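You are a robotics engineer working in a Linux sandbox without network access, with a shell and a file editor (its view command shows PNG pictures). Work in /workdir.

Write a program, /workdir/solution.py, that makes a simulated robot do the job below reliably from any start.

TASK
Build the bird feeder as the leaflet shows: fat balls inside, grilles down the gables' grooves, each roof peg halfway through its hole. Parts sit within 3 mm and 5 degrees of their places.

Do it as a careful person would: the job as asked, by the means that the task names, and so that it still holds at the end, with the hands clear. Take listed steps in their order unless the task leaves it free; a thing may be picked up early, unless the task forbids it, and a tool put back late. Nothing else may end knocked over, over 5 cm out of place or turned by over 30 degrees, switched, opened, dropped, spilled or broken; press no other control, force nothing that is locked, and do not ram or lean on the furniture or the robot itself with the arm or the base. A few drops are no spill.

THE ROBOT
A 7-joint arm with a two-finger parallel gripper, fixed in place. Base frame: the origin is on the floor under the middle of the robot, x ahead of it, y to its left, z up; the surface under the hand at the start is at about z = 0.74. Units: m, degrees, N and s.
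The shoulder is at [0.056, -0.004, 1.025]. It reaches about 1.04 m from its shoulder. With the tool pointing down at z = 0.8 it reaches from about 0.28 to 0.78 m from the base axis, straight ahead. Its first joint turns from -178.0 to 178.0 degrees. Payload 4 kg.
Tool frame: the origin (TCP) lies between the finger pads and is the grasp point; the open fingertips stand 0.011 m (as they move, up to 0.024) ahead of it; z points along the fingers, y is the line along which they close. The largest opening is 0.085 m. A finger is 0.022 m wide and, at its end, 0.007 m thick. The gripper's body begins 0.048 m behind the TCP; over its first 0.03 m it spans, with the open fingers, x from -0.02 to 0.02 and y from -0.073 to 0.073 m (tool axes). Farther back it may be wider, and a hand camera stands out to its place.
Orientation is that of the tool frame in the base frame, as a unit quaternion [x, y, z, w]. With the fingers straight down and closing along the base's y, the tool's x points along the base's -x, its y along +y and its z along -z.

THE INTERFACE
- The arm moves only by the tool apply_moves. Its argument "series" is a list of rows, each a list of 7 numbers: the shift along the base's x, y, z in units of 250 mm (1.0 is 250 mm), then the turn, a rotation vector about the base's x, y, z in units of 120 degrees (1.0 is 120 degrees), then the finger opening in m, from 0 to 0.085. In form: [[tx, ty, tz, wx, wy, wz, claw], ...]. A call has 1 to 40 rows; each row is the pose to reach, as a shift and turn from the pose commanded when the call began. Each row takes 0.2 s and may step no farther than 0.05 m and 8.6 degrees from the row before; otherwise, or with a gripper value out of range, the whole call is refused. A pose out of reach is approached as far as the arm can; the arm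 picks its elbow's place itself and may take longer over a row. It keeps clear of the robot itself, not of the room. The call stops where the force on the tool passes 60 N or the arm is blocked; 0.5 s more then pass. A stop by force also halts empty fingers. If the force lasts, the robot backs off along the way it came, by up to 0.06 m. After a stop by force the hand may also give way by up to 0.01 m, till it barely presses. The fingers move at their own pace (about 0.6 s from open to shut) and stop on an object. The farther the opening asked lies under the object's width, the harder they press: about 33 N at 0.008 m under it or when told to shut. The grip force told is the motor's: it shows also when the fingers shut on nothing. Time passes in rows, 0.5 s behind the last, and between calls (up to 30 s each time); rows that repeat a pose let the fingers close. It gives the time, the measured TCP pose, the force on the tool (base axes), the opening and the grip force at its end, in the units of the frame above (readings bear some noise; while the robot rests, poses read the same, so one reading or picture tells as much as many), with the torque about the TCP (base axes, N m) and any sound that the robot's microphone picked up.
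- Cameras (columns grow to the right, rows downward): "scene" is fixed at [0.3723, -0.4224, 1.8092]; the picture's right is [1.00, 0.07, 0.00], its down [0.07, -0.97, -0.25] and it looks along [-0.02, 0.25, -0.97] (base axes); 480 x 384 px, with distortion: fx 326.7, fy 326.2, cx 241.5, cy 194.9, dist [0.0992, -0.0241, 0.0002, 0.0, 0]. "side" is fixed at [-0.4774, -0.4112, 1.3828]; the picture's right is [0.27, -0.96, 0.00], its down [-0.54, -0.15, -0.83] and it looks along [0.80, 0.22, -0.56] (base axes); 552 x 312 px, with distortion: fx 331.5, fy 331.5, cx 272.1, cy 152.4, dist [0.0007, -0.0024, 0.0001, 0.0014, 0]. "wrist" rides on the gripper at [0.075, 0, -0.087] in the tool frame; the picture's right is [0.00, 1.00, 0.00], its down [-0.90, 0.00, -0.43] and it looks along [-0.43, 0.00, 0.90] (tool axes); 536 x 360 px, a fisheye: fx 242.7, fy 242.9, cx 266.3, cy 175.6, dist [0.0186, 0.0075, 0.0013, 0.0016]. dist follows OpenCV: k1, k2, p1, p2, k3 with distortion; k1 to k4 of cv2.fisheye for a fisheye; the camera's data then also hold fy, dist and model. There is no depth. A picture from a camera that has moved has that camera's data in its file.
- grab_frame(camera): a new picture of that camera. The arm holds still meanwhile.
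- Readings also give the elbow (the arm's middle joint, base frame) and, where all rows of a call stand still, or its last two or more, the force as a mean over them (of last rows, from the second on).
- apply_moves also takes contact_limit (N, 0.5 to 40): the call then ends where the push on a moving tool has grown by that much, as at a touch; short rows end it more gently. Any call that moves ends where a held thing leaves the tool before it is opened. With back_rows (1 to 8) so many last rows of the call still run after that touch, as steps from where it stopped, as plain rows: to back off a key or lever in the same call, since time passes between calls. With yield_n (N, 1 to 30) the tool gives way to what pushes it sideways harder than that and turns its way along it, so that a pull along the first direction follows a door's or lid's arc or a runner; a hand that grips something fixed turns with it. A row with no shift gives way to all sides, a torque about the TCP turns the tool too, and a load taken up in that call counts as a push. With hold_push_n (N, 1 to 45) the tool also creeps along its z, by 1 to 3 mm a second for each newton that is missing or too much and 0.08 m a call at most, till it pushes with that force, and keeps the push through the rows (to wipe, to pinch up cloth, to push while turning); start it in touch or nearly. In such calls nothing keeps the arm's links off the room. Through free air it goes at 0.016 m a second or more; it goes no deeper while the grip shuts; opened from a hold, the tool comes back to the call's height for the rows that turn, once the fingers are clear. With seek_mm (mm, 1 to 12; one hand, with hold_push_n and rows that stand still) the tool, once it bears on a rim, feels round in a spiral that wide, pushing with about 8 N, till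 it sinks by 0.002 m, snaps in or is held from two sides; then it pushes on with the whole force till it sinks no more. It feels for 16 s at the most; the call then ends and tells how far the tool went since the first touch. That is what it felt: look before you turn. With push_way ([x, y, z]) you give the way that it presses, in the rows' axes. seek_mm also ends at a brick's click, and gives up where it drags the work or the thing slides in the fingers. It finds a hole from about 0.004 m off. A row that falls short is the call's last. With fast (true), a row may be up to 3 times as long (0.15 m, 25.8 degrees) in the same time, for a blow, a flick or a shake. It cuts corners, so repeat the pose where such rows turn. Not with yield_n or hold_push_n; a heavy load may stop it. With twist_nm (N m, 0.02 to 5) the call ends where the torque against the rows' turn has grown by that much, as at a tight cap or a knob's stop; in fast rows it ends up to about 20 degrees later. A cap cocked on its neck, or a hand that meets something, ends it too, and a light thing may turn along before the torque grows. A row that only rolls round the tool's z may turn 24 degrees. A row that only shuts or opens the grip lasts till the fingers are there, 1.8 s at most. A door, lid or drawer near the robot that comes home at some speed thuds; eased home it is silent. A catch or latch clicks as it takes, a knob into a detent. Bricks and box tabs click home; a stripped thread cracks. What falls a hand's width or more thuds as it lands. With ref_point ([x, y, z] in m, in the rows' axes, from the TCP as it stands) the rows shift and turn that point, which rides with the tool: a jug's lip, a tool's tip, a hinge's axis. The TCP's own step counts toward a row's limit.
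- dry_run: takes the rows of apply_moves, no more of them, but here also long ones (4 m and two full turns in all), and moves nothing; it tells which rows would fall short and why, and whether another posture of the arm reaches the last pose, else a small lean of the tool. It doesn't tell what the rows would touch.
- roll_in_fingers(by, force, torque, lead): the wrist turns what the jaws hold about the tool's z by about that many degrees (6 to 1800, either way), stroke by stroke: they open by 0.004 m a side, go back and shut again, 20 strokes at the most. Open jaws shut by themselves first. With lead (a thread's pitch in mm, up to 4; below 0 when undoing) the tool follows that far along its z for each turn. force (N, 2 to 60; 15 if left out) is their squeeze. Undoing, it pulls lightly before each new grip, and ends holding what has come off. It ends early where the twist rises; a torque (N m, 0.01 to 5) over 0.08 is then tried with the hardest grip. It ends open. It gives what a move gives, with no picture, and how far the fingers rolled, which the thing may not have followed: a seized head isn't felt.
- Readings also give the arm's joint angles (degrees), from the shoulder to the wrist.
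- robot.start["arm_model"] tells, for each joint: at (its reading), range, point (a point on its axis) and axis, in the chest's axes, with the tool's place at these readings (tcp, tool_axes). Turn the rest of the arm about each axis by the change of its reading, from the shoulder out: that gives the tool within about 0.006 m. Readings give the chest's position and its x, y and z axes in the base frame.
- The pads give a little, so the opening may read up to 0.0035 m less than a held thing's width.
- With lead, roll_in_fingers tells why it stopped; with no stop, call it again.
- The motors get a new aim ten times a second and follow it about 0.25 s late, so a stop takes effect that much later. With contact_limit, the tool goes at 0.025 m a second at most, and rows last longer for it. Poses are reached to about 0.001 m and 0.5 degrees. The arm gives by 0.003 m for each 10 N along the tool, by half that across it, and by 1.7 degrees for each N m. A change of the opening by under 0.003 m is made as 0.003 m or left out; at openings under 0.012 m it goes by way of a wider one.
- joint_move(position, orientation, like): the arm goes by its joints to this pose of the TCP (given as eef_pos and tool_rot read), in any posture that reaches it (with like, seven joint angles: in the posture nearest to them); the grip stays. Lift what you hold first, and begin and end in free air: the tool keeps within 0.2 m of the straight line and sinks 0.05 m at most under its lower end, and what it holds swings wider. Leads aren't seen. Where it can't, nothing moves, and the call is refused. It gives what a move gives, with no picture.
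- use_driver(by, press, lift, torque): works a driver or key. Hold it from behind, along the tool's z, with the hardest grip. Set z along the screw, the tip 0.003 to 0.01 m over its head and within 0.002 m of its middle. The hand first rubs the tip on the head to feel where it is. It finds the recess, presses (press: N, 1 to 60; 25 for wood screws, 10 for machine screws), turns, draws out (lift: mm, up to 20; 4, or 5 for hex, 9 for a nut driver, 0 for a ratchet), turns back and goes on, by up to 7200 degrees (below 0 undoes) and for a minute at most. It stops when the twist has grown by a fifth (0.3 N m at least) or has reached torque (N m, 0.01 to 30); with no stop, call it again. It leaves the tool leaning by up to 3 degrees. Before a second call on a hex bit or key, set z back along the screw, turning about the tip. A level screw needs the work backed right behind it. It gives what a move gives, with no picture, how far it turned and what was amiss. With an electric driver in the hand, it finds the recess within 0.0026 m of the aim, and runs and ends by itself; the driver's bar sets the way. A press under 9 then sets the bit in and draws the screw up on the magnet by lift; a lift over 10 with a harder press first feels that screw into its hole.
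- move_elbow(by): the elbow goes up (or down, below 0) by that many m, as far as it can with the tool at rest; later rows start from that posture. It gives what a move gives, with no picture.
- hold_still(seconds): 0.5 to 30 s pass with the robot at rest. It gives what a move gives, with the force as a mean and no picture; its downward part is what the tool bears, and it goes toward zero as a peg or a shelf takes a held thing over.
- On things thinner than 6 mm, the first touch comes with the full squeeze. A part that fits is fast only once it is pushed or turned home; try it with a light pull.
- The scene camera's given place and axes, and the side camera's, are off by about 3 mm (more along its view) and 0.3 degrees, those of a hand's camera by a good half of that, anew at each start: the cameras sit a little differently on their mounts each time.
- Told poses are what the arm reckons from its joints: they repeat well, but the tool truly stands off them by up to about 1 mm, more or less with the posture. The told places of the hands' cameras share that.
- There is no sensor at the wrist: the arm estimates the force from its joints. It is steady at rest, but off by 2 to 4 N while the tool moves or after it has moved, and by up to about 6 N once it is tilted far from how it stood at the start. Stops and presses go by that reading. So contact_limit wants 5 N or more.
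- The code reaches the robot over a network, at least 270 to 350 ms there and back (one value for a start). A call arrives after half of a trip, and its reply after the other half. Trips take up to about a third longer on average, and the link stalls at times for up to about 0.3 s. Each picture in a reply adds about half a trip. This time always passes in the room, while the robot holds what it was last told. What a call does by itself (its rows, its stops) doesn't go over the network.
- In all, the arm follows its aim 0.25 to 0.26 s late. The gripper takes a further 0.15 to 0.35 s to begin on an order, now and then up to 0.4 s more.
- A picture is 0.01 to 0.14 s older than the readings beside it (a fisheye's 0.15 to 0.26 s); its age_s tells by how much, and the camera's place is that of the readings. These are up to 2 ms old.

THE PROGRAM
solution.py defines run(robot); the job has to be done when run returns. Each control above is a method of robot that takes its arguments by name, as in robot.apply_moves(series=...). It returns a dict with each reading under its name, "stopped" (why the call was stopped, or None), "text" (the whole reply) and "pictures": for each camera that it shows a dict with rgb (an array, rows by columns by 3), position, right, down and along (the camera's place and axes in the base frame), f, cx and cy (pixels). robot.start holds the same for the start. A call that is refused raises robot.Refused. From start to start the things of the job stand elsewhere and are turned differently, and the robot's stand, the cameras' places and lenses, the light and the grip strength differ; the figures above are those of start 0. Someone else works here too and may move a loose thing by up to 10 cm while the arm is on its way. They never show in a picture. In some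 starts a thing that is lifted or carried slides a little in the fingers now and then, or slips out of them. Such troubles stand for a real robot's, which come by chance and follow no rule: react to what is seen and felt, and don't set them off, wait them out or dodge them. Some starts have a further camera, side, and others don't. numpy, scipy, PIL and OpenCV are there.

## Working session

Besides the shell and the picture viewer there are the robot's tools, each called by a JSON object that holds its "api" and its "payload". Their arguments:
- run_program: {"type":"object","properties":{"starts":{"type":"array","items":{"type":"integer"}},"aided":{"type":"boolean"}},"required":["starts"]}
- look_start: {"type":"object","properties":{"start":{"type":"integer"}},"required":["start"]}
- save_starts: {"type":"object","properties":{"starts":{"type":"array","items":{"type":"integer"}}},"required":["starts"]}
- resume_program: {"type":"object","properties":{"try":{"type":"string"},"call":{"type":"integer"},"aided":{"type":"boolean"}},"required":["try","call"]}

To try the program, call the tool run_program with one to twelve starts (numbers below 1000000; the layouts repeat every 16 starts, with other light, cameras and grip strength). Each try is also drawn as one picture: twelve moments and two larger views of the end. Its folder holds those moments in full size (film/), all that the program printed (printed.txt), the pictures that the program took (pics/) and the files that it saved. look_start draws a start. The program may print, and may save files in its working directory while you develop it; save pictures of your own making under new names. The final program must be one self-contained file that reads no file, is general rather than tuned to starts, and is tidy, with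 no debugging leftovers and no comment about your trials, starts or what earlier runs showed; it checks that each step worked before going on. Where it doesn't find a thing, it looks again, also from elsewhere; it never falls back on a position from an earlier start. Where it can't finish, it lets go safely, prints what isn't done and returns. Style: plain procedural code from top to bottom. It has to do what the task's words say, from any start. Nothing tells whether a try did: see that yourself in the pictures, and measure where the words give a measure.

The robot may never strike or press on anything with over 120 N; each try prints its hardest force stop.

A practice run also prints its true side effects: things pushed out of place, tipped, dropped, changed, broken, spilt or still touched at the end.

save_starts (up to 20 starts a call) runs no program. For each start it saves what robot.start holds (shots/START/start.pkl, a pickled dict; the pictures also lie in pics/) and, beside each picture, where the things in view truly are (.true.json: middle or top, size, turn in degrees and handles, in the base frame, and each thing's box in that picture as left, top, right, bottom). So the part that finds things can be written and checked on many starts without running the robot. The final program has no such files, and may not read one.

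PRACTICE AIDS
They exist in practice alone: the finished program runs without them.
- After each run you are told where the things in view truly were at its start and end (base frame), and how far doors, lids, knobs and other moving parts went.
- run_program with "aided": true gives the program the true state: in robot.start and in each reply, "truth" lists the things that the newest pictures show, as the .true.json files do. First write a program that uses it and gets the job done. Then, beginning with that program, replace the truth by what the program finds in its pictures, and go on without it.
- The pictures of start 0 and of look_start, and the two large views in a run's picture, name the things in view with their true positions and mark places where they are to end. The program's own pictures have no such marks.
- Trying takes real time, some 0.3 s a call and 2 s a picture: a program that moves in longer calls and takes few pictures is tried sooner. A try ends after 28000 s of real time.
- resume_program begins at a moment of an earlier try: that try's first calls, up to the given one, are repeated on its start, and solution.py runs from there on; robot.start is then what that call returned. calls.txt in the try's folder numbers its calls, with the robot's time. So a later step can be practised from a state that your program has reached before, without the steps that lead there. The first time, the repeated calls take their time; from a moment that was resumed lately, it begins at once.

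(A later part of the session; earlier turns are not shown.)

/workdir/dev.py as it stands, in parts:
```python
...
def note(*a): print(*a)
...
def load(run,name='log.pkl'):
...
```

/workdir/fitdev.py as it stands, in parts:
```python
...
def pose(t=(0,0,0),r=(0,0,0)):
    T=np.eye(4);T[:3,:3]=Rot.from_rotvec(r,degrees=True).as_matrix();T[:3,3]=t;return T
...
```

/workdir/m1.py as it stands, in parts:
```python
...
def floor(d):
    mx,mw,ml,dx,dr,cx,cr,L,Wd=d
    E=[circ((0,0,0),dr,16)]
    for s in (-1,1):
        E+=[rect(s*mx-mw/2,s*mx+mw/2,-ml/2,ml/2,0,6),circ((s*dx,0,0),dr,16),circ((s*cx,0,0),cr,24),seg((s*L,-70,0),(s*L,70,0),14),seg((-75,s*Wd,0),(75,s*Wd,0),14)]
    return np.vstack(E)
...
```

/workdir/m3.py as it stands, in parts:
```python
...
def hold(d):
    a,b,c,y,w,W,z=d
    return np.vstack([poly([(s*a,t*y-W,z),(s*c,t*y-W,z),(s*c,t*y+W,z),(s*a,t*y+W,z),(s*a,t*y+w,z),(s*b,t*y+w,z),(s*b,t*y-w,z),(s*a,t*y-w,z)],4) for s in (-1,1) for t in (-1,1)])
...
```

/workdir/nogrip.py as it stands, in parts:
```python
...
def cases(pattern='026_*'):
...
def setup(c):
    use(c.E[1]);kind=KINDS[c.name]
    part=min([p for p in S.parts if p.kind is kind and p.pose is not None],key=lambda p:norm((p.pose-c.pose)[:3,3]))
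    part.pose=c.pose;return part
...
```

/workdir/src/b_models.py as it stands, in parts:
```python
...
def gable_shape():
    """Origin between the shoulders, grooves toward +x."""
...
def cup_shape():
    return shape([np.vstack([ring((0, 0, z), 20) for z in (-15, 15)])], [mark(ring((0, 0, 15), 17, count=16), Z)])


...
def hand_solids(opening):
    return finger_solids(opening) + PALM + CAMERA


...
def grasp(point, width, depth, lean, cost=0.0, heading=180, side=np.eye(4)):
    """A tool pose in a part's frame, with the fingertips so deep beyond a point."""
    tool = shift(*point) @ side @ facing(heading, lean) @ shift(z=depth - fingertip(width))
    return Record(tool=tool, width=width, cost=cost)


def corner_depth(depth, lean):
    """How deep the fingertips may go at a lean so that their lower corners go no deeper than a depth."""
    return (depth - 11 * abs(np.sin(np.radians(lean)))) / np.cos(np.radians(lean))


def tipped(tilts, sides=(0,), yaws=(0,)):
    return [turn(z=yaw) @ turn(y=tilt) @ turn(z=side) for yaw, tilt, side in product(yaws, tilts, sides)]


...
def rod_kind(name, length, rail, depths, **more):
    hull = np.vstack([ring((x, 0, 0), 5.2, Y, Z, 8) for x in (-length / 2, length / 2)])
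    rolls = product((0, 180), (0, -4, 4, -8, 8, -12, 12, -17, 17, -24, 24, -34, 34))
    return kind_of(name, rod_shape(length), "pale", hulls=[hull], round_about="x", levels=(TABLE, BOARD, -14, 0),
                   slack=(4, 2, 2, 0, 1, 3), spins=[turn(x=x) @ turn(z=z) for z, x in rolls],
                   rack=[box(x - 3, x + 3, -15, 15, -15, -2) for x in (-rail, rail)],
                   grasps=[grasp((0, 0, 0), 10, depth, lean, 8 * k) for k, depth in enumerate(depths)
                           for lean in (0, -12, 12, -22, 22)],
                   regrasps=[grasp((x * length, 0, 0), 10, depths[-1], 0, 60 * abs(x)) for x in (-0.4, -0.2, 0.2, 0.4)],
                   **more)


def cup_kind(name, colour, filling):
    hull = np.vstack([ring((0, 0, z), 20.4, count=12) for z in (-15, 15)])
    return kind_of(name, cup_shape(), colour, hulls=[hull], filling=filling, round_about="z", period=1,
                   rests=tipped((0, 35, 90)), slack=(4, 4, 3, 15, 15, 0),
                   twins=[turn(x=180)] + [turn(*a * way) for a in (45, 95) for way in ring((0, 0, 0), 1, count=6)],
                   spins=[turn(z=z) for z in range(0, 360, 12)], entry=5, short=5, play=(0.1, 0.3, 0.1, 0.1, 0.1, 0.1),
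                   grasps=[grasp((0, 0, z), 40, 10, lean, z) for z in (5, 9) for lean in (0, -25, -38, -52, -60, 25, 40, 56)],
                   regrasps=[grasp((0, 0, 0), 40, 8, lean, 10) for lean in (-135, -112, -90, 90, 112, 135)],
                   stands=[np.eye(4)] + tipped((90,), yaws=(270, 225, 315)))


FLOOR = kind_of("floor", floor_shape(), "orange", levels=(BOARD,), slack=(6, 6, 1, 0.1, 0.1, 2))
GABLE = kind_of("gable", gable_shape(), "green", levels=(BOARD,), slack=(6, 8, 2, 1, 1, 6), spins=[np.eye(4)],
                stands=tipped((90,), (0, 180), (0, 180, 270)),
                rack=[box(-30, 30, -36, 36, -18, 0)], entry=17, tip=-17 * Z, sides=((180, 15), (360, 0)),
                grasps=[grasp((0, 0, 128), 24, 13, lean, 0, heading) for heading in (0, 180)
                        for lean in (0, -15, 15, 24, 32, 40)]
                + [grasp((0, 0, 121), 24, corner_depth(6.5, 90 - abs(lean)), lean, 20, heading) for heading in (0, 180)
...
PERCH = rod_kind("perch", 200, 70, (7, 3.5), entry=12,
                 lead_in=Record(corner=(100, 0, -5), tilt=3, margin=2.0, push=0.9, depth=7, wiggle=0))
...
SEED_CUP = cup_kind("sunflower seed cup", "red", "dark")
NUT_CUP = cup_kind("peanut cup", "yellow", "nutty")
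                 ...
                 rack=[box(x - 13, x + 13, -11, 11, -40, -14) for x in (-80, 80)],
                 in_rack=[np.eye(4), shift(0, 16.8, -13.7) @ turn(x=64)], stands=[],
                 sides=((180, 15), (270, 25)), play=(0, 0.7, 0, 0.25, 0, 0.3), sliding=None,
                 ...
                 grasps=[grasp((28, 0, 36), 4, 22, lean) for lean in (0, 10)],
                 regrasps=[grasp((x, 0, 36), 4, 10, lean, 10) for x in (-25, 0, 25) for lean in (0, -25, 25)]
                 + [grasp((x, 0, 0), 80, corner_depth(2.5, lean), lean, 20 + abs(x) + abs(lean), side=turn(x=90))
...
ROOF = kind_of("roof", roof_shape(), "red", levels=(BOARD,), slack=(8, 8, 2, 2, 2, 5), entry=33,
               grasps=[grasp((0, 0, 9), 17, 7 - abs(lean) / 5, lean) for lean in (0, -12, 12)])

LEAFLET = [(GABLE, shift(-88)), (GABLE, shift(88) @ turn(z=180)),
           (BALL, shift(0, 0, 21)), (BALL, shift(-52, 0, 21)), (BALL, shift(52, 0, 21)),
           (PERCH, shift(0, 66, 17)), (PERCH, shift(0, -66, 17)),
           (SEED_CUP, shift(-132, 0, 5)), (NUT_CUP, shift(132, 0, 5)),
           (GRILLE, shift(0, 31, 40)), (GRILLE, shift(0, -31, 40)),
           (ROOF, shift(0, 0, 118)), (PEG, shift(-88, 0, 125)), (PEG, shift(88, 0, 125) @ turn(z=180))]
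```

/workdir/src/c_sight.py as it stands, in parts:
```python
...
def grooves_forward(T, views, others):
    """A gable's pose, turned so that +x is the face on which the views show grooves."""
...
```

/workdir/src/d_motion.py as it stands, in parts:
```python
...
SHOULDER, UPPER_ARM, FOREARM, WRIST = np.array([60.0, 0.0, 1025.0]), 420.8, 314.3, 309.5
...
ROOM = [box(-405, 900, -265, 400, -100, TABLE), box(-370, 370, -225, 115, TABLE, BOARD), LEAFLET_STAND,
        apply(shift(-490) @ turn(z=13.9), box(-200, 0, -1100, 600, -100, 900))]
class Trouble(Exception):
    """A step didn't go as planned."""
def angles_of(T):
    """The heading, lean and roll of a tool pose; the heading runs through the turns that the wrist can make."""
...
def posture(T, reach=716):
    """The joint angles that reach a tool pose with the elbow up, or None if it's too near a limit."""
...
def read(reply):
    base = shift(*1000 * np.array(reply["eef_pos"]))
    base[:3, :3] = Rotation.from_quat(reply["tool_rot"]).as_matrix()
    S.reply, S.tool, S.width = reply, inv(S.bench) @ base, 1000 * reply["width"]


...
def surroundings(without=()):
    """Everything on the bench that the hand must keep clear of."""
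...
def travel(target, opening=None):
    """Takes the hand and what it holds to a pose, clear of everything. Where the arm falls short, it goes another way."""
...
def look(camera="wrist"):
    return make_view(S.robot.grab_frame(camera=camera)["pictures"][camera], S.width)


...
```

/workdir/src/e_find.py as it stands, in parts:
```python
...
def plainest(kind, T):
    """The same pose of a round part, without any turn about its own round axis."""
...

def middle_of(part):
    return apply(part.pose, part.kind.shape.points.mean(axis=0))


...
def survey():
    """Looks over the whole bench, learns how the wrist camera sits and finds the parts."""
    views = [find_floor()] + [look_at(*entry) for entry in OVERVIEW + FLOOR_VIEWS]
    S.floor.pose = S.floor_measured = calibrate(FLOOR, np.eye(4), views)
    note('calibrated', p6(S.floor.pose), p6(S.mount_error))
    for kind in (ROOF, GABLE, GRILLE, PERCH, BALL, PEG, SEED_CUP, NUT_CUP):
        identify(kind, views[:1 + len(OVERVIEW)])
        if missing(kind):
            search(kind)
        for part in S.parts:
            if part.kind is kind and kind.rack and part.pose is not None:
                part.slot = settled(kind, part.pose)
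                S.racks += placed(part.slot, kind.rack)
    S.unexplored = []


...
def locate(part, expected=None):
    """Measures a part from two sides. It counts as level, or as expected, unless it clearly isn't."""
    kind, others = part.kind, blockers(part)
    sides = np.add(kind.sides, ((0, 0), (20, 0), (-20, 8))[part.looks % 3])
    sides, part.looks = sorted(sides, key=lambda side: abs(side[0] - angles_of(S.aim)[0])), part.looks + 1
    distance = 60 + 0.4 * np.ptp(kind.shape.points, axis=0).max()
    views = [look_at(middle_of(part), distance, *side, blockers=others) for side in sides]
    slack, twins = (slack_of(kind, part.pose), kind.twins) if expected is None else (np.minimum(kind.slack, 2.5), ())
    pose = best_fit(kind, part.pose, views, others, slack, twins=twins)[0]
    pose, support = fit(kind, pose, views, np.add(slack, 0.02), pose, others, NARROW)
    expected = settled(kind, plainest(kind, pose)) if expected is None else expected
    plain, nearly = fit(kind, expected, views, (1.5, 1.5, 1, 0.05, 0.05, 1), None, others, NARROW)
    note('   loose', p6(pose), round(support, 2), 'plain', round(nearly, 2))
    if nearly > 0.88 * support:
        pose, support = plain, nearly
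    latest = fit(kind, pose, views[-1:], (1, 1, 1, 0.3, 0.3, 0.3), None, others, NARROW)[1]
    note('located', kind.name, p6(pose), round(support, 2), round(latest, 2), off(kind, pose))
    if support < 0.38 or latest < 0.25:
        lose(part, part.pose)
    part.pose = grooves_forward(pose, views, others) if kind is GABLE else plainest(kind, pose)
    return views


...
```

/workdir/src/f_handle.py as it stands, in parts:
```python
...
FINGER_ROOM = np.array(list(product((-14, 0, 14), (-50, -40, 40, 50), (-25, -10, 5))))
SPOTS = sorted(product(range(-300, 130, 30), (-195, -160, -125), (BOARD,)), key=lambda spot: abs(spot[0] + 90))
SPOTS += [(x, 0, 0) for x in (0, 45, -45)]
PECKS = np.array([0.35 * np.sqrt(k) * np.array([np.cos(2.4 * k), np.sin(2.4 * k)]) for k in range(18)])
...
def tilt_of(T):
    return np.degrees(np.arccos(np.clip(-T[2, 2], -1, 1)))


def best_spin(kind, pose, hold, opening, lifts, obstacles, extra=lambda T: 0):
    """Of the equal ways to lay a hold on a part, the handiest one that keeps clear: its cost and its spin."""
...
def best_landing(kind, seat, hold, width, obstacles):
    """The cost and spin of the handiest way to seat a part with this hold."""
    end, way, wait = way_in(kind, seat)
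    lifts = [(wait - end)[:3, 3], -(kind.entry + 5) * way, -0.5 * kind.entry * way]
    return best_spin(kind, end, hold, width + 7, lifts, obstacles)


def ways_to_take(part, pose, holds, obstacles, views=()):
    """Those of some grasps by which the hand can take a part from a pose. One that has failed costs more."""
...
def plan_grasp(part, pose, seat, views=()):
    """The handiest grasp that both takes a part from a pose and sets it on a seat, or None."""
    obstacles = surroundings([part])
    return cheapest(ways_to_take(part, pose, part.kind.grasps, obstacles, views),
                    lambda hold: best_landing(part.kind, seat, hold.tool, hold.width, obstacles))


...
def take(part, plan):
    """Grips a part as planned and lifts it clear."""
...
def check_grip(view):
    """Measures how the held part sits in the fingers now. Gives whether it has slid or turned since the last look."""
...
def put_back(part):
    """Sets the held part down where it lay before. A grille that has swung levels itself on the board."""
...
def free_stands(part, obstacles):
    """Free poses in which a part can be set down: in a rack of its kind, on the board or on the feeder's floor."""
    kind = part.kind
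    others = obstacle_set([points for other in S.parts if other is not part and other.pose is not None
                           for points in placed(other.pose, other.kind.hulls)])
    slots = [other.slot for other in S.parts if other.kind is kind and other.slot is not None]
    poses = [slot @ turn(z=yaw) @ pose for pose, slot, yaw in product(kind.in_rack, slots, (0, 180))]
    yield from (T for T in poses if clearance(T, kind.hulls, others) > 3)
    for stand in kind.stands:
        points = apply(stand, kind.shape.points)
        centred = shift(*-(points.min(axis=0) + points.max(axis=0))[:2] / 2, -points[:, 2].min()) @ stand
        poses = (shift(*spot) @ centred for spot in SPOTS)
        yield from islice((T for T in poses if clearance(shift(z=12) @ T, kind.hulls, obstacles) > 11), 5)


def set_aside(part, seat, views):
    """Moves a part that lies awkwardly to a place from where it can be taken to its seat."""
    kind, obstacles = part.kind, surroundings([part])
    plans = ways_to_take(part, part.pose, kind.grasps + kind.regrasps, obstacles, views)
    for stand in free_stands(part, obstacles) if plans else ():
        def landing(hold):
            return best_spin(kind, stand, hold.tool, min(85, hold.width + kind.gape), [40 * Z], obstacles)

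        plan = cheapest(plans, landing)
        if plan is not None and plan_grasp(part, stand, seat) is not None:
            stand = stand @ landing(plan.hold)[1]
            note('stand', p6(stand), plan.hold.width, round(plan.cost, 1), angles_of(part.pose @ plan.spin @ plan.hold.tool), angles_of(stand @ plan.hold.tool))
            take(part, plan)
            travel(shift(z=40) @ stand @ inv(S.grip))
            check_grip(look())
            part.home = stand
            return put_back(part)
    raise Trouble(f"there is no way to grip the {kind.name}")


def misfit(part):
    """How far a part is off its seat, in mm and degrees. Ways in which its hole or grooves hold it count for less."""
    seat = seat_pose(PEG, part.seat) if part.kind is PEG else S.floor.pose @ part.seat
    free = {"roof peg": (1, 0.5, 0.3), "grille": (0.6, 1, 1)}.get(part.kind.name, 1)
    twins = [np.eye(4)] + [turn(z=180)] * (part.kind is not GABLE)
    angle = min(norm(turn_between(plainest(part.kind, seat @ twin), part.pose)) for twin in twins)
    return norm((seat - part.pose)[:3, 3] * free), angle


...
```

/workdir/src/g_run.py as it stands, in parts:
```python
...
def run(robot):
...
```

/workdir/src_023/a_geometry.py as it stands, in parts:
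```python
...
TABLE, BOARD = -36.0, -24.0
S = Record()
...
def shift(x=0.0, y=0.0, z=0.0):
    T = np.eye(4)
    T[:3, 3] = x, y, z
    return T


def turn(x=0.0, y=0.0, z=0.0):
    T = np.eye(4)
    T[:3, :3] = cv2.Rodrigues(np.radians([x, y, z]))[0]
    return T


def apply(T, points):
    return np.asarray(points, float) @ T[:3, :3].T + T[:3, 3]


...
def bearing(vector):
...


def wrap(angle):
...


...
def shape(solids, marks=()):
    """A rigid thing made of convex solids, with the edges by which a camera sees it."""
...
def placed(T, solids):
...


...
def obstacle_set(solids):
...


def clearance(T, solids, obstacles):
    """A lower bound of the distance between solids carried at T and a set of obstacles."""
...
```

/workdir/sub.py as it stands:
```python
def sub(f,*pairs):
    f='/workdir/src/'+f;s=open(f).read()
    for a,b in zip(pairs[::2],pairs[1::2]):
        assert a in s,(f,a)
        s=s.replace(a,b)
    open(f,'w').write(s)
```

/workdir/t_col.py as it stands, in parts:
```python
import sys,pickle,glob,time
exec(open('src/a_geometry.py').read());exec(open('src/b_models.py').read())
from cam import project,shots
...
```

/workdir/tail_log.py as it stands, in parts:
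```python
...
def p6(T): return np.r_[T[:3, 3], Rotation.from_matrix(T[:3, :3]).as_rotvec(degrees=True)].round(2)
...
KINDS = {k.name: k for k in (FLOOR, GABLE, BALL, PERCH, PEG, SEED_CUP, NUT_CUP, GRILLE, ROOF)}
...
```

```bash
cd /workdir; rm -rf src_026; cp -r src src_026; cat > e1.py <<'E'
from sub import sub
sub('b_models.py',
'''def corner_depth(depth, lean):''',
'''def pinches(form, width, side, points, depths, cost=10):
    """Holds from all round that close on some points, along the y axis of side, and keep the hand off the part."""
    own, hand = obstacle_set(form.solids), hand_solids(width + 6)
    holds = [grasp(point, width, depth, lean, cost + 3 * (depths[0] - depth), heading, side)
             for point, depth, lean, heading in product(points, depths, range(0, 360, 15), (0, 180))]
    return [hold for hold in holds if clearance(hold.tool, hand, own) > 1]


def corner_depth(depth, lean):''',
'''                   regrasps=[grasp((x * length, 0, 0), 10, depths[-1], 0, 60 * abs(x)) for x in (-0.4, -0.2, 0.2, 0.4)],
                   **more)''',
'''                   regrasps=[grasp((x * length, 0, 0), 10, corner_depth(3.2, lean), lean, 60 * abs(x) + abs(lean))
                             for x in (-0.4, -0.2, 0, 0.2, 0.4) for lean in (0, -15, 15)]
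                   + [grasp((0, y, 0), length, 3.2, 0, 30, side=turn(z=90)) for y in (0, -8, 8) if length < 80],
                   **more)''',
'''                   regrasps=[grasp((0, 0, 0), 40, 8, lean, 10) for lean in (-135, -112, -90, 90, 112, 135)],
                   stands=[np.eye(4)] + tipped((90,), yaws=(270, 225, 315)))''',
'''                   regrasps=pinches(cup_shape(), 40, np.eye(4), [(0, 0, 0)], (9, 4))[::2]
                   + [grasp((0, 0, 0), 30, 8, 0, 30, side=turn(x=90))],
                   stands=[np.eye(4)] + tipped((90,), yaws=(180, 270, 0, 90)))''',
'''                stands=tipped((90,), (0, 180), (0, 180, 270)),''',
'''                stands=tipped((0,), yaws=(0, 90)) + tipped((90,), (0, 90, 180, 270), (0, 180, 270)),
                regrasps=pinches(gable_shape(), 24, np.eye(4), [(0, 0, 124)], (8, 3))
                + pinches(gable_shape(), 40, np.eye(4), [(0, 0, -8)], (8, 3), 25)
                + pinches(gable_shape(), 16, turn(z=90), [(0, 0, 128), *product([0], (-32, 32), (30, 60, 85))], (12,), 20),''',
'''regrasps=[grasp((x, 0, 36), 4, 10, lean, 10) for x in (-25, 0, 25) for lean in (0, -25, 25)]''',
'''regrasps=[grasp((x, 0, 36), 4, 10, lean, 10 + abs(x) / 2) for x in range(-50, 51, 25)
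                           for lean in (0, -22, 22, -45, 45)]''',
'''               grasps=[grasp((0, 0, 9), 17, 7 - abs(lean) / 5, lean) for lean in (0, -12, 12)])''',
'''               grasps=[grasp((0, 0, 9), 17, 7 - abs(lean) / 5, lean) for lean in (0, -12, 12)], stands=[],
               regrasps=[grasp((0, 0, 9), 17, corner_depth(7, lean), lean, 20) for lean in (-40, -25, 25, 40)])''',
)
sub('e_find.py',
'''            if part.kind is kind and kind.rack and part.pose is not None:''',
'''            if part.kind is kind and part.pose is not None:''')
sub('f_handle.py',
'''SPOTS = sorted(product(range(-300, 130, 30), (-195, -160, -125), (BOARD,)), key=lambda spot: abs(spot[0] + 90))
SPOTS += [(x, 0, 0) for x in (0, 45, -45)]''',
'''SPOTS = sorted(product(range(-315, 330, 45), (-190, -135), (BOARD,)), key=lambda spot: abs(spot[0] + 60))
SPOTS += [(x, 0, 0) for x in (0, 45, -45)]''')
s=open('src/f_handle.py').read()
a=s.index('def set_aside');b=s.index('def misfit')
s=s[:a]+'''def plan_regrasp(part, seat, views=()):
    """How to take a part that lies awkwardly and where to set it down, so that a few more moves get it to its seat."""
    kind, obstacles = part.kind, surroundings([part])
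    holds = kind.grasps + kind.regrasps
    plans, stands = ways_to_take(part, part.pose, holds, obstacles, views), list(free_stands(part, obstacles))
    if not plans or not stands:
        return None, None
    landings = [[best_spin(kind, stand, hold.tool, min(85, hold.width + kind.gape), [40 * Z], obstacles) for hold in holds]
                for stand in stands]
    costs = np.array([[cost for cost, _ in row] for row in landings])
    to_seat = [best_landing(kind, seat, hold.tool, hold.width, obstacles)[0] for hold in kind.grasps]
    once_held = seating = np.r_[to_seat, np.full(len(kind.regrasps), np.inf)]
    for _ in range(3):
        from_stand = (costs + [hold.cost for hold in holds] + once_held).min(axis=1)
        by_stand = costs + from_stand[:, None] + 80
        once_held = np.minimum(seating, by_stand.min(axis=0))
    columns = [next(k for k, hold in enumerate(holds) if hold is plan.hold) for plan in plans]
    totals = by_stand[:, columns] + [plan.cost for plan in plans]
    row, choice = np.unravel_index(totals.argmin(), totals.shape)
    if totals.min() == np.inf:
        return None, None
    note('regrasp', round(totals.min()), len(plans), len(stands), len(holds))
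    return plans[choice], stands[row] @ landings[row][columns[choice]][1]


def set_aside(part, seat, views):
    """Moves a part that can't go straight to its seat to a better place."""
    plan, stand = plan_regrasp(part, seat, views)
    if plan is None:
        raise Trouble(f"there is no way to grip the {part.kind.name}")
    note('stand', p6(stand), plan.hold.width, round(plan.cost, 1), angles_of(part.pose @ plan.spin @ plan.hold.tool), angles_of(stand @ plan.hold.tool))
    take(part, plan)
    travel(shift(z=40) @ stand @ inv(S.grip))
    check_grip(look())
    part.home = stand
    put_back(part)


'''+s[b:]
open('src/f_handle.py','w').write(s)
sub('e_find.py',
'''def middle_of(part):''',
'''def grounded(kind, T):
    """A measured pose, raised so that the part doesn't sink into the table, the board or the floor that it lies on."""
    x, y, z = apply(T, kind.shape.points).T
    ground = np.select([(abs(x) < 158) & (abs(y) < 78), (abs(x) < 368) & (abs(y + 55) < 168)], [0, BOARD], TABLE)
    sunk = ground - z
    return shift(z=max(sunk[sunk < 4].max(initial=0), 0)) @ T


def middle_of(part):''',
'''    part.pose = grooves_forward(pose, views, others) if kind is GABLE else plainest(kind, pose)
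''','''    pose = pose if part.seat is not None else grounded(kind, pose)
    part.pose = grooves_forward(pose, views, others) if kind is GABLE else plainest(kind, pose)
''')
E
python e1.py; cat > t_regrasp.py <<'E'
from nogrip import *
import dev
print({k.name:(len(k.grasps),len(k.regrasps)) for k in KINDS.values() if k is not FLOOR})
sel=[int(a) for a in sys.argv[1:]]
for k,c in enumerate(cases()):
    if sel and k not in sel or not sel and k in (2,4,8,13): continue
    part=setup(c);kind=part.kind;part.pose=grounded(kind,part.pose);t=time.time()
    print(k,c.run[-3:],c.name[:9],p6(part.pose).round(),'takes',len(ways_to_take(part,part.pose,kind.grasps+kind.regrasps,surroundings([part]))))
    for n in range(4):
        plan=plan_grasp(part,part.pose,c.seat)
        if plan: print('    final',round(plan.cost),angles_of(part.pose@plan.spin@plan.hold.tool).round());break
        plan,stand=plan_regrasp(part,c.seat)
        if plan is None: print('    NONE');break
        print('    ->',p6(stand).round(),plan.hold.width,angles_of(part.pose@plan.spin@plan.hold.tool).round(),angles_of(stand@plan.hold.tool).round(),round(time.time()-t,1),'s')
        part.pose=plainest(kind,stand)
E
time python t_regrasp.py
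```

```text
{'gable': (48, 236), 'fat ball': (1, 0), 'perch': (10, 15), 'roof peg': (10, 18), 'sunflower seed cup': (16, 49), 'peanut cup': (16, 49), 'grille': (2, 40), 'roof': (3, 4)}
0 705 peanut cu [-197. -156.   -9. -180.    0.    0.] takes 12
    NONE
1 705 grille [ -94.  -97.    7.   -0.  -66. -167.] takes 0
    NONE
3 705 roof peg [-45. -59.   5.   0.   0. 179.] takes 0
    NONE
5 706 roof peg [ -23.  -85.  -19.   -0.   -0. -179.] takes 0
    NONE
6 708 sunflower [-310. -123.   -4.  -71.   68.  -69.] takes 2
regrasp 275 2 25 65
    -> [ -90. -135.   -4.  -65.  -72.   65.] 30 [451.  -1.   0.] [270.  -6.  -0.] 5.7 s
regrasp 159 70 25 65
    -> [ 180. -190.   -9.    0.    0.  -12.] 40 [361.  38.  -4.] [168. -52.  -0.] 11.3 s
    final 18 [288.  25.  -0.]
7 708 peanut cu [  54. -112.   -4.  162.    1.    2.] takes 28
regrasp 195 28 25 65
    -> [ -90. -135.   -4. -127.    0.  127.] 40 [244. -30.  11.] [180.  45.  -0.] 5.4 s
    final 27 [361.  30.  -4.]
9 709 grille [-177.  -31.   10.   88.  -50.  -32.] takes 18
    NONE
10 709 roof peg [ -32. -114.  -19.   -0.    0.  157.] takes 0
    NONE
11 713 gable [-137.   93.    1.  -34.  -92.    5.] takes 0
    NONE
12 714 gable [-166.  107.    3.  -41.   -8.   -4.] takes 46
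regrasp 123 46 44 284
    -> [ 0.  0. 17.  0.  0. 90.] 16 [448. -11.  -9.] [180.  30.   0.] 4.9 s
    final 0 [270.  -0.   0.]
14 716 roof peg [ -38. -174.  -12.   -4.  -16.    5.] takes 4
regrasp 192 4 7 28
    -> [  79. -143.   -9.    0.    0.   -0.] 10 [183.  -1.  12.] [180.  15.  -0.] 3.9 s
    final 12 [360.  -0.   4.]
15 717 gable [-238.  132.    9.  -90.    0.    0.] takes 8
regrasp 249 8 44 284
    -> [-18.   0.  45. -69.  69. -69.] 16 [270. -15.  -0.] [180. -15.   0.] 5.2 s
regrasp 137 112 44 284
    -> [-225. -190.   -7.    0.    0.    0.] 16 [180.  45.   0.] [270. -45.   0.] 10.5 s
    final 2 [360.  -0.   0.]
16 718 gable [-215.   66.    4. -109.    7. -141.] takes 0
    NONE
17 719 gable [-154.    9.   21.  -26.  -79.   35.] takes 0
    NONE
real	0m55.709s
user	0m55.043s
sys	0m0.779s
```

```bash
cd /workdir; cat > t_why.py <<'E'
from nogrip import *
HN=['pad','fing','link','pad','fing','link','palm','nub','body','wrist','cam','cam2','cam3']
def named(part):
    out=list(zip(['table','board','leaflet','wall'],ROOM))+[('rack',r) for r in S.racks]
    for p in S.parts:
        if p is not part and p.pose is not None: out+=[(p.kind.name+str(j),h) for j,h in enumerate(placed(p.pose,p.kind.hulls))]
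    return out
def why(part,pose,holds,n=3):
    kind=part.kind;obs=surroundings([part]);R=[]
    for h in holds:
        so=hand_solids(min(85,h.width+kind.gape/2))
        for sp in kind.spins:
            T=pose@sp@h.tool
            if tilt_of(T)<66:
                path=[T,T@shift(z=-20),T@shift(z=-45),shift(z=35)@T]
                g=[clearance(P,so,obs) for P in path];R.append((min(g),all(bool(posture(P)) for P in path),T,path[int(np.argmin(g))],so,h,int(np.argmin(g))))
    R.sort(key=lambda r:-r[0])
    for r in [r for r in R if r[1]][:n]+[r for r in R if not r[1]][:1]:
        c=sorted((round(clearance(r[3],[s],obstacle_set([o])),1),a,b) for a,s in zip(HN,r[4]) for b,o in named(part))[:2]
        print('     gap',round(r[0],1),'posture',r[1],angles_of(r[2]).round(),'w',r[5].width,'at',r[6],c)
if __name__=='__main__':
  sel=[int(a) for a in sys.argv[1:]]
  for k,c in enumerate(cases()):
    if k not in sel: continue
    part=setup(c);kind=part.kind;part.pose=grounded(kind,part.pose)
    print(k,c.name,p6(part.pose).round());why(part,part.pose,kind.grasps+kind.regrasps)
E
python t_why.py 1 3 5 10 11 16 17 | sed 's/np.float64//g'
```

```text
1 grille [ -94.  -97.    7.   -0.  -66. -167.]
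     gap -1.1 posture True [369.  17. -44.] w 4 at 0 [((-1.1), 'pad', 'floor1'), ((1.5), 'fing', 'floor1')]
     gap -4.7 posture True [360.  -0. -43.] w 4 at 1 [((-4.7), 'nub', 'gable1'), ((6.5), 'nub', 'gable0')]
     gap -6.3 posture True [166. -24. -49.] w 80 at 0 [((-6.3), 'fing', 'board'), ((-5.8), 'link', 'perch0')]
     gap 15.6 posture False [369.  17. -44.] w 4 at 0 [((15.6), 'pad', 'floor0'), ((15.9), 'fing', 'floor0')]
3 roof peg [-45. -59.   5.   0.   0. 179.]
     gap -5.1 posture True [269.   0.  -0.] w 56 at 0 [((-5.1), 'fing', 'floor1'), ((-5.1), 'palm', 'gable0')]
     gap -6.0 posture True [269.  -4.  -0.] w 56 at 0 [((-6.0), 'fing', 'grille0'), ((-6.0), 'pad', 'grille0')]
     gap -6.6 posture True [449.   8.   0.] w 56 at 3 [((-6.6), 'link', 'gable0'), ((-4.1), 'fing', 'gable0')]
     gap -5.1 posture False [449.  12.   0.] w 56 at 0 [((-5.1), 'fing', 'floor1'), ((-3.9), 'pad', 'gable0')]
5 roof peg [ -23.  -85.  -19.   -0.   -0. -179.]
     gap 0.3 posture True [271.  -4.  -0.] w 56 at 0 [((0.3), 'pad', 'floor0'), ((0.6), 'fing', 'floor0')]
     gap 0.3 posture True [451.   4.   0.] w 56 at 0 [((0.3), 'pad', 'floor0'), ((0.6), 'fing', 'floor0')]
     gap 0.3 posture True [451.   8.   0.] w 56 at 0 [((0.3), 'pad', 'floor0'), ((1.1), 'fing', 'floor0')]
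     gap -0.2 posture False [271. -12.  -0.] w 56 at 0 [((-0.2), 'pad', 'board'), ((-0.2), 'pad', 'board')]
10 roof peg [ -32. -114.  -19.   -0.    0.  157.]
     gap -4.3 posture True [154. -14. -24.] w 10 at 0 [((-4.3), 'pad', 'board'), ((-4.2), 'fing', 'perch0')]
     gap -4.3 posture True [334.  14.  24.] w 10 at 0 [((-4.3), 'pad', 'board'), ((-4.2), 'fing', 'perch0')]
     gap -5.8 posture True [154. -14. -24.] w 10 at 0 [((-5.8), 'link', 'roof0'), ((-4.3), 'pad', 'board')]
     gap -0.4 posture False [427.  24.  -0.] w 56 at 0 [((-0.4), 'pad', 'floor0'), ((-0.3), 'fing', 'floor0')]
11 gable [-137.   93.    1.  -34.  -92.    5.]
     gap 6.3 posture False [341.   8. -24.] w 24 at 0 [((6.3), 'wrist', 'leaflet'), ((7.9), 'pad', 'table')]
16 gable [-215.   66.    4. -109.    7. -141.]
     gap -7.9 posture True [357.  30.   5.] w 24 at 0 [((-7.9), 'pad', 'gable0'), ((-7.1), 'fing', 'gable0')]
     gap -7.9 posture True [177. -30.  -5.] w 24 at 0 [((-7.9), 'pad', 'gable0'), ((-7.1), 'fing', 'gable0')]
     gap -8.3 posture True [358.  15.   5.] w 24 at 0 [((-8.3), 'pad', 'gable0'), ((-7.3), 'fing', 'gable0')]
17 gable [-154.    9.   21.  -26.  -79.   35.]
     gap -18.4 posture True [165. -12. -51.] w 16 at 2 [((-18.4), 'wrist', 'wall'), ((9.8), 'link', 'grille0')]
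     gap -18.4 posture True [345.  12.  51.] w 16 at 2 [((-18.4), 'wrist', 'wall'), ((9.8), 'link', 'grille0')]
     gap -20.8 posture True [172.  -1. -50.] w 16 at 0 [((-20.8), 'link', 'grille0'), ((-10.9), 'link', 'grille0')]
     gap -0.4 posture False [181.  22.  40.] w 24 at 3 [((-0.4), 'pad', 'gable0'), ((1.0), 'fing', 'gable0')]
```

```bash
cd /workdir; cat > t_why2.py <<'E'
from t_why import *
def post(T):
    B = S.bench @ T
    wrist = B[:3, 3] - WRIST * B[:3, 2] - SHOULDER
    span = norm(wrist)
    if span>734: return 'span',round(span)
    elbow = np.degrees(np.arccos((span ** 2 - UPPER_ARM ** 2 - FOREARM ** 2) / (2 * UPPER_ARM * FOREARM)))
    shoulder = np.degrees(np.arccos(wrist[2] / span) - np.arccos((UPPER_ARM ** 2 + span ** 2 - FOREARM ** 2) / (2 * UPPER_ARM * span)))
    hand = (turn(z=bearing(wrist)) @ turn(y=shoulder + elbow))[:3, :3].T @ B[:3, :3]
    twist, bend = bearing(hand[:, 2]), np.degrees(np.arccos(np.clip(hand[2, 2], -1, 1)))
    spin = wrap(180 - bearing((-hand[2, 0], hand[2, 1])))
    return np.round([span,twist,bend,spin])
for k,c in enumerate(cases()):
    if k not in (1,11,16,17): continue
    part=setup(c);kind=part.kind;part.pose=grounded(kind,part.pose);obs=surroundings([part]);print(k,apply(inv(S.bench),SHOULDER));n=0
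    for h in kind.grasps+kind.regrasps:
        so=hand_solids(min(85,h.width+kind.gape/2))
        for sp in kind.spins:
            T=part.pose@sp@h.tool
            if tilt_of(T)<66:
                g=min(clearance(P,so,obs) for P in [T,T@shift(z=-20),T@shift(z=-45),shift(z=35)@T])
                if g>-1 and n<9: n+=1;print('   ',round(g,1),h.width,T[:3,3].round(),angles_of(T).round(),post(T))
E
python t_why2.py; python - <<'E'
import pickle
s=pickle.load(open('/workdir/shots/0/start.pkl','rb'));
for j in s['arm_model']['joints'] if isinstance(s['arm_model'],dict) and 'joints' in s['arm_model'] else [s['arm_model']]: print(j)
E
```

```text
1 [  34.64 -442.26  249.  ]
    0.4 4 [-149.  -64.   43.] [189. -17.  44.] [ 648.   -2.  105. -109.]
    13.7 4 [-154.  -66.   41.] [199. -35.  47.] [ 666.  -17.  113. -111.]
    0.2 4 [-129.  -66.   41.] [199. -35.  47.] [ 652.  -18.  110. -110.]
    0.2 4 [-129.  -66.   41.] [379.  35. -47.] [652. -18. 110.  70.]
    15.6 4 [-149.  -64.   43.] [369.  17. -44.] [648.  -2. 105.  71.]
    13.7 4 [-154.  -66.   41.] [379.  35. -47.] [666. -17. 113.  69.]
11 [  80.9  -475.48  249.  ]
    3.6 24 [-251.  136.    1.] [341.   8. -24.] ('span', 813)
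    5.3 24 [-256.  138.    2.] [344.  22. -24.] ('span', 868)
    5.3 24 [-263.  140.    1.] [348.  38. -26.] ('span', 922)
    5.3 24 [-263.  140.    1.] [168. -38.  26.] ('span', 922)
    5.3 24 [-256.  138.    2.] [164. -22.  24.] ('span', 868)
    0.0 24 [-262.  137.   -4.] [168. -36.  25.] ('span', 914)
    1.4 24 [-258.  137.   -2.] [164. -22.  24.] ('span', 868)
    3.4 24 [-254.  136.   -1.] [341.   8. -24.] ('span', 815)
    1.4 24 [-258.  137.   -2.] [344.  22. -24.] ('span', 868)
16 [ 133.7  -495.33  249.  ]
17 [  84.4  -443.09  249.  ]
    -0.4 24 [-269.   15.   54.] [181.  22.  40.] [ 701.   33.  103. -108.]
    -0.4 24 [-269.   15.   54.] [361. -22. -40.] [701.  33. 103.  72.]
{'at': [-41.61, 47.87, -88.62, 91.2, 48.1, 88.01, 131.93], 'range': [[-175.0, 175.0], [-126.0, 126.0], [-175.0, 175.0], [2.0, 145.0], [-175.0, 175.0], [-117.0, 117.0], [-175.0, 175.0]], 'point': [[0.06, 0.0, -0.1284], [0.0564, -0.004, 0.0], [0.1689, -0.1124, 0.1411], [0.2824, -0.213, 0.287], [0.4178, -0.0544, 0.285], [0.488, 0.0248, 0.2817], [0.4886, 0.0249, 0.1142]], 'axis': [[0.0, 0.0, 1.0], [0.664, 0.7477, 0.0], [-0.5546, 0.4925, -0.6708], [-0.4854, 0.4632, 0.7415], [-0.6641, -0.747, 0.0319], [-0.7474, 0.6644, -0.0037], [-0.0047, 0.0003, 1.0]], 'slides': [False, False, False, False, False, False, False], 'tcp': [0.4893, 0.0249, -0.0278], 'tool_axes': [[-1.0, -0.0053, -0.0047], [-0.0053, 1.0, -0.0003], [0.0047, -0.0003, -1.0]]}
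```

```bash
cd /workdir; python - <<'E'
from sub import sub
sub('b_models.py','stands=[np.eye(4)] + tipped((90,), yaws=(180, 270, 0, 90)))','stands=tipped((0, 180)) + tipped((90,), yaws=(180, 270, 0, 90)))')
E
python t_regrasp.py 0; cat > t_why3.py <<'E'
from t_why import *
c=cases()[9];part=setup(c);kind=part.kind;obs=surroundings([part])
print([p6(p.slot).round() for p in S.parts if p.kind is kind],[None if p.pose is None else p6(p.pose).round() for p in S.parts if p.kind is kind])
for st in free_stands(part,obs):
    print('stand',p6(st).round())
    why(part,st,[h for h in kind.regrasps if h.width==80],2)
    why(part,st,[h for h in kind.regrasps+kind.grasps if h.width==4],2)
E
python t_why3.py | sed 's/np.float64//g'; grep -n "rack\|stand" shots/0/pics/*wrist*.true.json | head; python - <<'E'
import json,glob
for f in glob.glob('/workdir/shots/0/pics/*scene*.true.json'):
    d=json.load(open(f))
    for t in (d if isinstance(d,list) else d.get('things',d)): print({k:v for k,v in t.items() if k!='box'})
E
```

```text
{'gable': (48, 236), 'fat ball': (1, 0), 'perch': (10, 15), 'roof peg': (10, 18), 'sunflower seed cup': (16, 49), 'peanut cup': (16, 49), 'grille': (2, 40), 'roof': (3, 4)}
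0 705 peanut cu [-197. -156.   -9. -180.    0.    0.] takes 12
regrasp 419 12 30 65
    -> [-270. -190.   -9.  120.  134.    0.] 40 [264.   0.  -0.] [276.  -0.   0.] 6.4 s
regrasp 313 22 30 65
    -> [-225. -190.   -4.   -9.  -90.    9.] 40 [444.  45.  -0.] [355. -44. -13.] 13.6 s
regrasp 162 34 30 65
    -> [-225. -190.   -4.  127.    0.  127.] 40 [360.  -0.  -3.] [180.  -0.   0.] 21.0 s
    final 39 [177.  30.  13.]
[array([-274.,  -94.,   16.,   -0.,    0.,    0.]), array([-275.,  -38.,   16.,    0.,   -0.,    0.])] [array([-274.,  -94.,   15.,   -0.,    0.,    0.]), array([-177.,  -31.,   10.,   88.,  -50.,  -32.])]
stand [-275.  -38.   16.    0.   -0.    0.]
     gap 34.5 posture True [360.   0.   0.] w 4 at 0 [((34.4), 'fing', 'grille0'), ((35.8), 'link', 'grille0')]
     gap 34.5 posture True [180.  -0.  -0.] w 4 at 0 [((34.4), 'fing', 'grille0'), ((35.8), 'link', 'grille0')]
     gap 18.2 posture False [360. -45.   0.] w 4 at 0 [((18.2), 'link', 'grille0'), ((30.6), 'palm', 'grille0')]
stand [-275.  -38.   16.    0.    0. -180.]
     gap 34.5 posture True [180.  -0.  -0.] w 4 at 0 [((34.4), 'fing', 'grille0'), ((35.8), 'link', 'grille0')]
     gap 34.5 posture True [360.   0.   0.] w 4 at 0 [((34.4), 'fing', 'grille0'), ((35.8), 'link', 'grille0')]
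     gap 18.2 posture False [360. -45.   0.] w 4 at 0 [((18.2), 'link', 'grille0'), ((30.6), 'palm', 'grille0')]
stand [-275.  -21.    2.   64.    0.    0.]
     gap -7.6 posture True [364.  17. -26.] w 80 at 0 [((-7.6), 'pad', 'rack'), ((-7.4), 'fing', 'rack')]
     gap -7.6 posture True [184. -17.  26.] w 80 at 0 [((-7.6), 'pad', 'rack'), ((-7.4), 'fing', 'rack')]
     gap -7.6 posture False [368.  30. -27.] w 80 at 0 [((-7.6), 'pad', 'rack'), ((-5.5), 'fing', 'rack')]
     gap -37.2 posture True [354.   5.  64.] w 4 at 2 [((-37.2), 'wrist', 'wall'), ((-21.4), 'pad', 'grille0')]
     gap -19.3 posture False [360.   0.  64.] w 4 at 1 [((-19.3), 'fing', 'grille0'), ((-10.2), 'pad', 'grille0')]
{'name': 'green gable', 'centre': [0.651, -0.12, 0.832], 'size': [0.016, 0.09, 0.159], 'yaw': -135.0, 'tilt': 0, 'foot_top_z': [0.753, 0.912]}
{'name': 'wire grille', 'centre': [0.565, -0.071, 0.792], 'size': [0.168, 0.004, 0.08], 'yaw': -135.0, 'tilt': 0, 'foot_top_z': [0.752, 0.832]}
{'name': 'short roof peg', 'centre': [0.242, -0.246, 0.767], 'size': [0.056, 0.01, 0.01], 'yaw': -135.0, 'tilt': 0, 'foot_top_z': [0.762, 0.772]}
{'name': 'long perch', 'centre': [0.357, -0.131, 0.767], 'size': [0.2, 0.01, 0.01], 'yaw': -135.0, 'tilt': 0, 'foot_top_z': [0.762, 0.772]}
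{'name': 'sunflower seed cup', 'centre': [0.675, -0.054, 0.767], 'size': [0.04, 0.04, 0.03], 'yaw': -81.0, 'tilt': 0, 'foot_top_z': [0.752, 0.782]}
{'name': 'green gable', 'centre': [0.601, -0.17, 0.832], 'size': [0.016, 0.09, 0.159], 'yaw': 45.0, 'tilt': 0, 'foot_top_z': [0.753, 0.912]}
{'name': 'wire grille', 'centre': [0.526, -0.033, 0.792], 'size': [0.168, 0.004, 0.08], 'yaw': -135.0, 'tilt': 0, 'foot_top_z': [0.752, 0.832]}
{'name': 'short roof peg', 'centre': [0.21, -0.214, 0.767], 'size': [0.056, 0.01, 0.01], 'yaw': -135.0, 'tilt': 0, 'foot_top_z': [0.762, 0.772]}
{'name': 'long perch', 'centre': [0.325, -0.099, 0.767], 'size': [0.2, 0.01, 0.01], 'yaw': -135.0, 'tilt': 0, 'foot_top_z': [0.762, 0.772]}
{'name': 'peanut cup', 'centre': [0.4, 0.03, 0.767], 'size': [0.04, 0.04, 0.03], 'yaw': 1.0, 'tilt': 0, 'foot_top_z': [0.752, 0.782]}
{'name': 'fat ball', 'centre': [0.152, -0.279, 0.781], 'size': [0.049, 0.049, 0.049], 'yaw': -135.0, 'tilt': 0, 'foot_top_z': [0.756, 0.805]}
{'name': 'fat ball', 'centre': [0.063, -0.31, 0.776], 'size': [0.049, 0.049, 0.049], 'yaw': 135.0, 'tilt': 0, 'foot_top_z': [0.752, 0.801]}
{'name': 'fat ball', 'centre': [-0.01, -0.402, 0.776], 'size': [0.049, 0.049, 0.049], 'yaw': 77.0, 'tilt': 0, 'foot_top_z': [0.752, 0.801]}
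{'name': 'red feeder roof', 'centre': [0.194, -0.477, 0.78], 'size': [0.224, 0.144, 0.056], 'yaw': -45.0, 'tilt': 0, 'foot_top_z': [0.752, 0.808]}
{'name': 'joinery board', 'centre': [0.357, -0.251, 0.759], 'size': [0.74, 0.339, 0.038], 'yaw': -135.0, 'tilt': 0, 'foot_top_z': [0.74, 0.778]}
{'name': 'feeder floor', 'centre': [0.396, -0.29, 0.776], 'size': [0.32, 0.16, 0.048], 'yaw': -135.0, 'tilt': 0, 'foot_top_z': [0.752, 0.8]}
```

```bash
cd /workdir; python - <<'E'
from sub import sub
sub('b_models.py','''in_rack=[np.eye(4), shift(0, 16.8, -13.7) @ turn(x=64)], stands=[],''',
'''in_rack=[np.eye(4)] + [shift(80) @ turn(z=yaw) @ shift(x, 19.5, -13.7) @ turn(x=64)
                                        for yaw in (0, 90, 180, 270) for x in (-30, 30)], stands=[],''')
s=open('src/f_handle.py').read()
a=s.index('    others = obstacle_set([points for other in S.parts if other is not part and other.pose is not None');b=s.index('    for stand in kind.stands:')
print(s[a:b])
s=s[:a]+'''    slots = [other.slot for other in S.parts if other.kind is kind and other.slot is not None]
    for pose, slot, yaw in product(kind.in_rack, slots, (0, 180)):
        T = slot @ turn(z=yaw) @ pose
        if clearance(shift(z=4 if pose[2, 2] < 1 else 30) @ T, kind.hulls, obstacles) > 2:
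            yield T
'''+s[b:]
open('src/f_handle.py','w').write(s)
E
cat > t_why3.py <<'E'
from t_why import *
c=cases()[9];part=setup(c);kind=part.kind
for p in S.parts:
    if p.kind is kind and p is not part: p.pose=S.floor.pose@LEAFLET[10][1];p.seat=LEAFLET[10][1]
    if p.kind is PERCH: p.pose=shift(0,66*np.sign(p.pose[1,3]+160),17)
    if p.kind is SEED_CUP: p.pose=shift(-132,0,5)
    if p.kind is NUT_CUP: p.pose=shift(132,0,5)
obs=surroundings([part])
for st in free_stands(part,obs):
    print('stand',p6(st).round())
    why(part,st,[h for h in kind.regrasps if h.width==80],1)
    why(part,st,[h for h in kind.regrasps+kind.grasps if h.width==4],1)
print(plan_regrasp(part,c.seat)[1])
E
python t_why3.py | sed 's/np.float64//g' | grep -v False | cut -c1-150
```

```text
    others = obstacle_set([points for other in S.parts if other is not part and other.pose is not None
                           for points in placed(other.pose, other.kind.hulls)])
    slots = [other.slot for other in S.parts if other.kind is kind and other.slot is not None]
    poses = [slot @ turn(z=yaw) @ pose for pose, slot, yaw in product(kind.in_rack, slots, (0, 180))]
    yield from (T for T in poses if clearance(T, kind.hulls, others) > 3)

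stand [-274.  -94.   16.   -0.    0.    0.]
     gap 65.9 posture True [180.  -0.   0.] w 4 at 0 [((65.9), 'pad', 'board'), ((65.9), 'pad', 'board')]
stand [-274.  -94.   16.   -0.   -0. -180.]
     gap 65.9 posture True [360.  -0.   0.] w 4 at 0 [((65.9), 'pad', 'board'), ((65.9), 'pad', 'board')]
stand [-275.  -38.   16.    0.   -0.    0.]
     gap 65.9 posture True [180.  -0.  -0.] w 4 at 0 [((64.9), 'pad', 'rack'), ((65.8), 'pad', 'rack')]
stand [-275.  -38.   16.    0.    0. -180.]
     gap 65.9 posture True [360.   0.   0.] w 4 at 0 [((64.9), 'pad', 'rack'), ((65.8), 'pad', 'rack')]
stand [-324. -113.    2.    0.  -95. -153.]
     gap 4.2 posture True [180.   0. -26.] w 80 at 0 [((4.2), 'pad', 'board'), ((7.6), 'fing', 'board')]
stand [-214. -124.    2.   50.   50.   80.]
     gap 4.2 posture True [450.  -0. -26.] w 80 at 0 [((4.2), 'pad', 'board'), ((7.6), 'fing', 'board')]
     gap -34.1 posture True [276.   5. -64.] w 4 at 0 [((-34.1), 'wrist', 'gable1'), ((-28.6), 'cam2', 'gable0')]
stand [-214.  -68.    2.   50.   50.   80.]
     gap 4.2 posture True [450.   0. -26.] w 80 at 0 [((4.2), 'pad', 'board'), ((7.6), 'fing', 'board')]
     gap -49.6 posture True [90.  0. 64.] w 4 at 0 [((-49.6), 'wrist', 'gable1'), ((-42.1), 'link', 'gable0')]
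stand [-335. -124.    2.   50.  -50.  -80.]
     gap 4.2 posture True [270.   0. -26.] w 80 at 0 [((4.2), 'pad', 'board'), ((7.6), 'fing', 'board')]
stand [-335.  -68.    2.   50.  -50.  -80.]
     gap 4.2 posture True [270.  -0. -26.] w 80 at 0 [((4.2), 'pad', 'board'), ((7.6), 'fing', 'board')]
stand [-385.  -18.    2.   64.    0.    0.]
     gap 16.2 posture True [180.  -0.  26.] w 80 at 0 [((16.2), 'pad', 'table'), ((19.6), 'fing', 'table')]
     gap -82.3 posture True [180.  -0. -64.] w 4 at 2 [((-82.3), 'wrist', 'wall'), ((-36.6), 'body', 'wall')]
stand [-325.  -18.    2.   64.    0.    0.]
     gap 1.9 posture True [180.  -0.  26.] w 80 at 0 [((1.9), 'fing', 'rack'), ((1.9), 'pad', 'rack')]
     gap -85.1 posture True [354.   5.  64.] w 4 at 2 [((-85.1), 'wrist', 'wall'), ((-41.5), 'cam3', 'wall')]
stand [-374. -124.    2.   50.   50.   80.]
     gap -109.4 posture True [446. -17. -26.] w 80 at 2 [((-109.4), 'wrist', 'wall'), ((-63.2), 'cam3', 'wall')]
stand [-374.  -68.    2.   50.   50.   80.]
     gap -123.5 posture True [450.   0. -26.] w 80 at 2 [((-123.5), 'wrist', 'wall'), ((-59.0), 'body', 'wall')]
stand [-374.  -64.    2.   50.   50.   80.]
     gap -122.6 posture True [450.  -0. -26.] w 80 at 2 [((-122.6), 'wrist', 'wall'), ((-58.2), 'body', 'wall')]
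stand [-374.   -8.    2.   50.   50.   80.]
     gap -118.7 posture True [450.   0. -26.] w 80 at 2 [((-118.7), 'wrist', 'wall'), ((-54.3), 'body', 'wall')]
None
```

```bash
cd /workdir; cat >> t_why3.py <<'E'
exec(open('t_why2.py').read().split('for k,c in')[0])
st=list(free_stands(part,obs))[5];print(p6(st),apply(inv(S.bench),SHOULDER))
for h in kind.regrasps:
  for sp in kind.spins:
    T=st@sp@h.tool
    if h.width==4 and tilt_of(T)<70: print('>>',round(tilt_of(T)),T[:3,3].round(),angles_of(T).round(),post(T),round(clearance(T,hand_solids(12),obs),1))
E
python t_why3.py | grep -A40 -B1 -m1 ">>"
```

```text
[-213.78 -123.61    2.3    49.72   49.88   79.82] [  76.07 -378.43  249.  ]
>> 64 [-168. -173.   24.] [270.   0. -64.] [227.  98.  63. 128.] 13.3
>> 64 [-169.  -73.   24.] [90. -0. 64.] [320.  88.  63. -80.] -24.3
>> 66 [-169. -179.   24.] [256. -12. -65.] [ 131.  113.  107. -169.] 8.2
>> 66 [-170.  -68.   24.] [104. -12.  65.] [ 439.   60.   71. -111.] -37.3
>> 66 [-169. -168.   24.] [284.  12. -65.] [342.  66.  63.  86.] -29.6
>> 66 [-170.  -79.   24.] [436.  12.  65.] [210. 121.  85. -39.] -7.0
>> 64 [-168. -148.   24.] [270.   0. -64.] [250.  95.  63. 120.] 1.7
>> 64 [-169.  -98.   24.] [90. -0. 64.] [297.  90.  63. -74.] -2.3
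>> 66 [-169. -154.   24.] [256. -12. -65.] [148. 117. 101. 173.] 8.2
>> 66 [-170.  -93.   24.] [104. -12.  65.] [ 414.   61.   69. -107.] -52.7
>> 66 [-169. -143.   24.] [284.  12. -65.] [366.  64.  65.  81.] -47.9
>> 66 [-170. -104.   24.] [436.  12.  65.] [188. 121.  90. -31.] -1.4
>> 64 [-169. -123.   24.] [270.   0. -64.] [273.  93.  63. 113.] -21.6
>> 64 [-169. -123.   24.] [90. -0. 64.] [273.  93.  63. -67.] 8.0
>> 66 [-169. -129.   24.] [256. -12. -65.] [168. 120.  95. 160.] 5.5
>> 66 [-169. -118.   24.] [104. -12.  65.] [ 390.   63.   67. -103.] -60.1
>> 66 [-169. -118.   24.] [284.  12. -65.] [390.  63.  67.  77.] -60.1
>> 66 [-169. -129.   24.] [436.  12.  65.] [168. 120.  95. -20.] 5.5
>> 64 [-169.  -98.   24.] [270.   0. -64.] [297.  90.  63. 106.] -21.6
>> 64 [-168. -148.   24.] [90. -0. 64.] [250.  95.  63. -60.] 13.3
>> 66 [-170. -104.   24.] [256. -12. -65.] [188. 121.  90. 149.] -1.4
>> 66 [-169. -143.   24.] [104. -12.  65.] [366.  64.  65. -99.] -47.9
>> 66 [-170.  -93.   24.] [284.  12. -65.] [414.  61.  69.  73.] -52.7
>> 66 [-169. -154.   24.] [436.  12.  65.] [148. 117. 101.  -7.] 8.2
>> 64 [-169.  -73.   24.] [270.   0. -64.] [320.  88.  63. 100.] -24.3
>> 64 [-168. -173.   24.] [90. -0. 64.] [227.  98.  63. -52.] 13.3
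>> 66 [-170.  -79.   24.] [256. -12. -65.] [210. 121.  85. 141.] -9.7
>> 66 [-169. -168.   24.] [104. -12.  65.] [342.  66.  63. -94.] -29.6
>> 66 [-170.  -68.   24.] [284.  12. -65.] [439.  60.  71.  69.] -37.3
>> 66 [-169. -179.   24.] [436.  12.  65.] [131. 113. 107.  11.] 8.2
```

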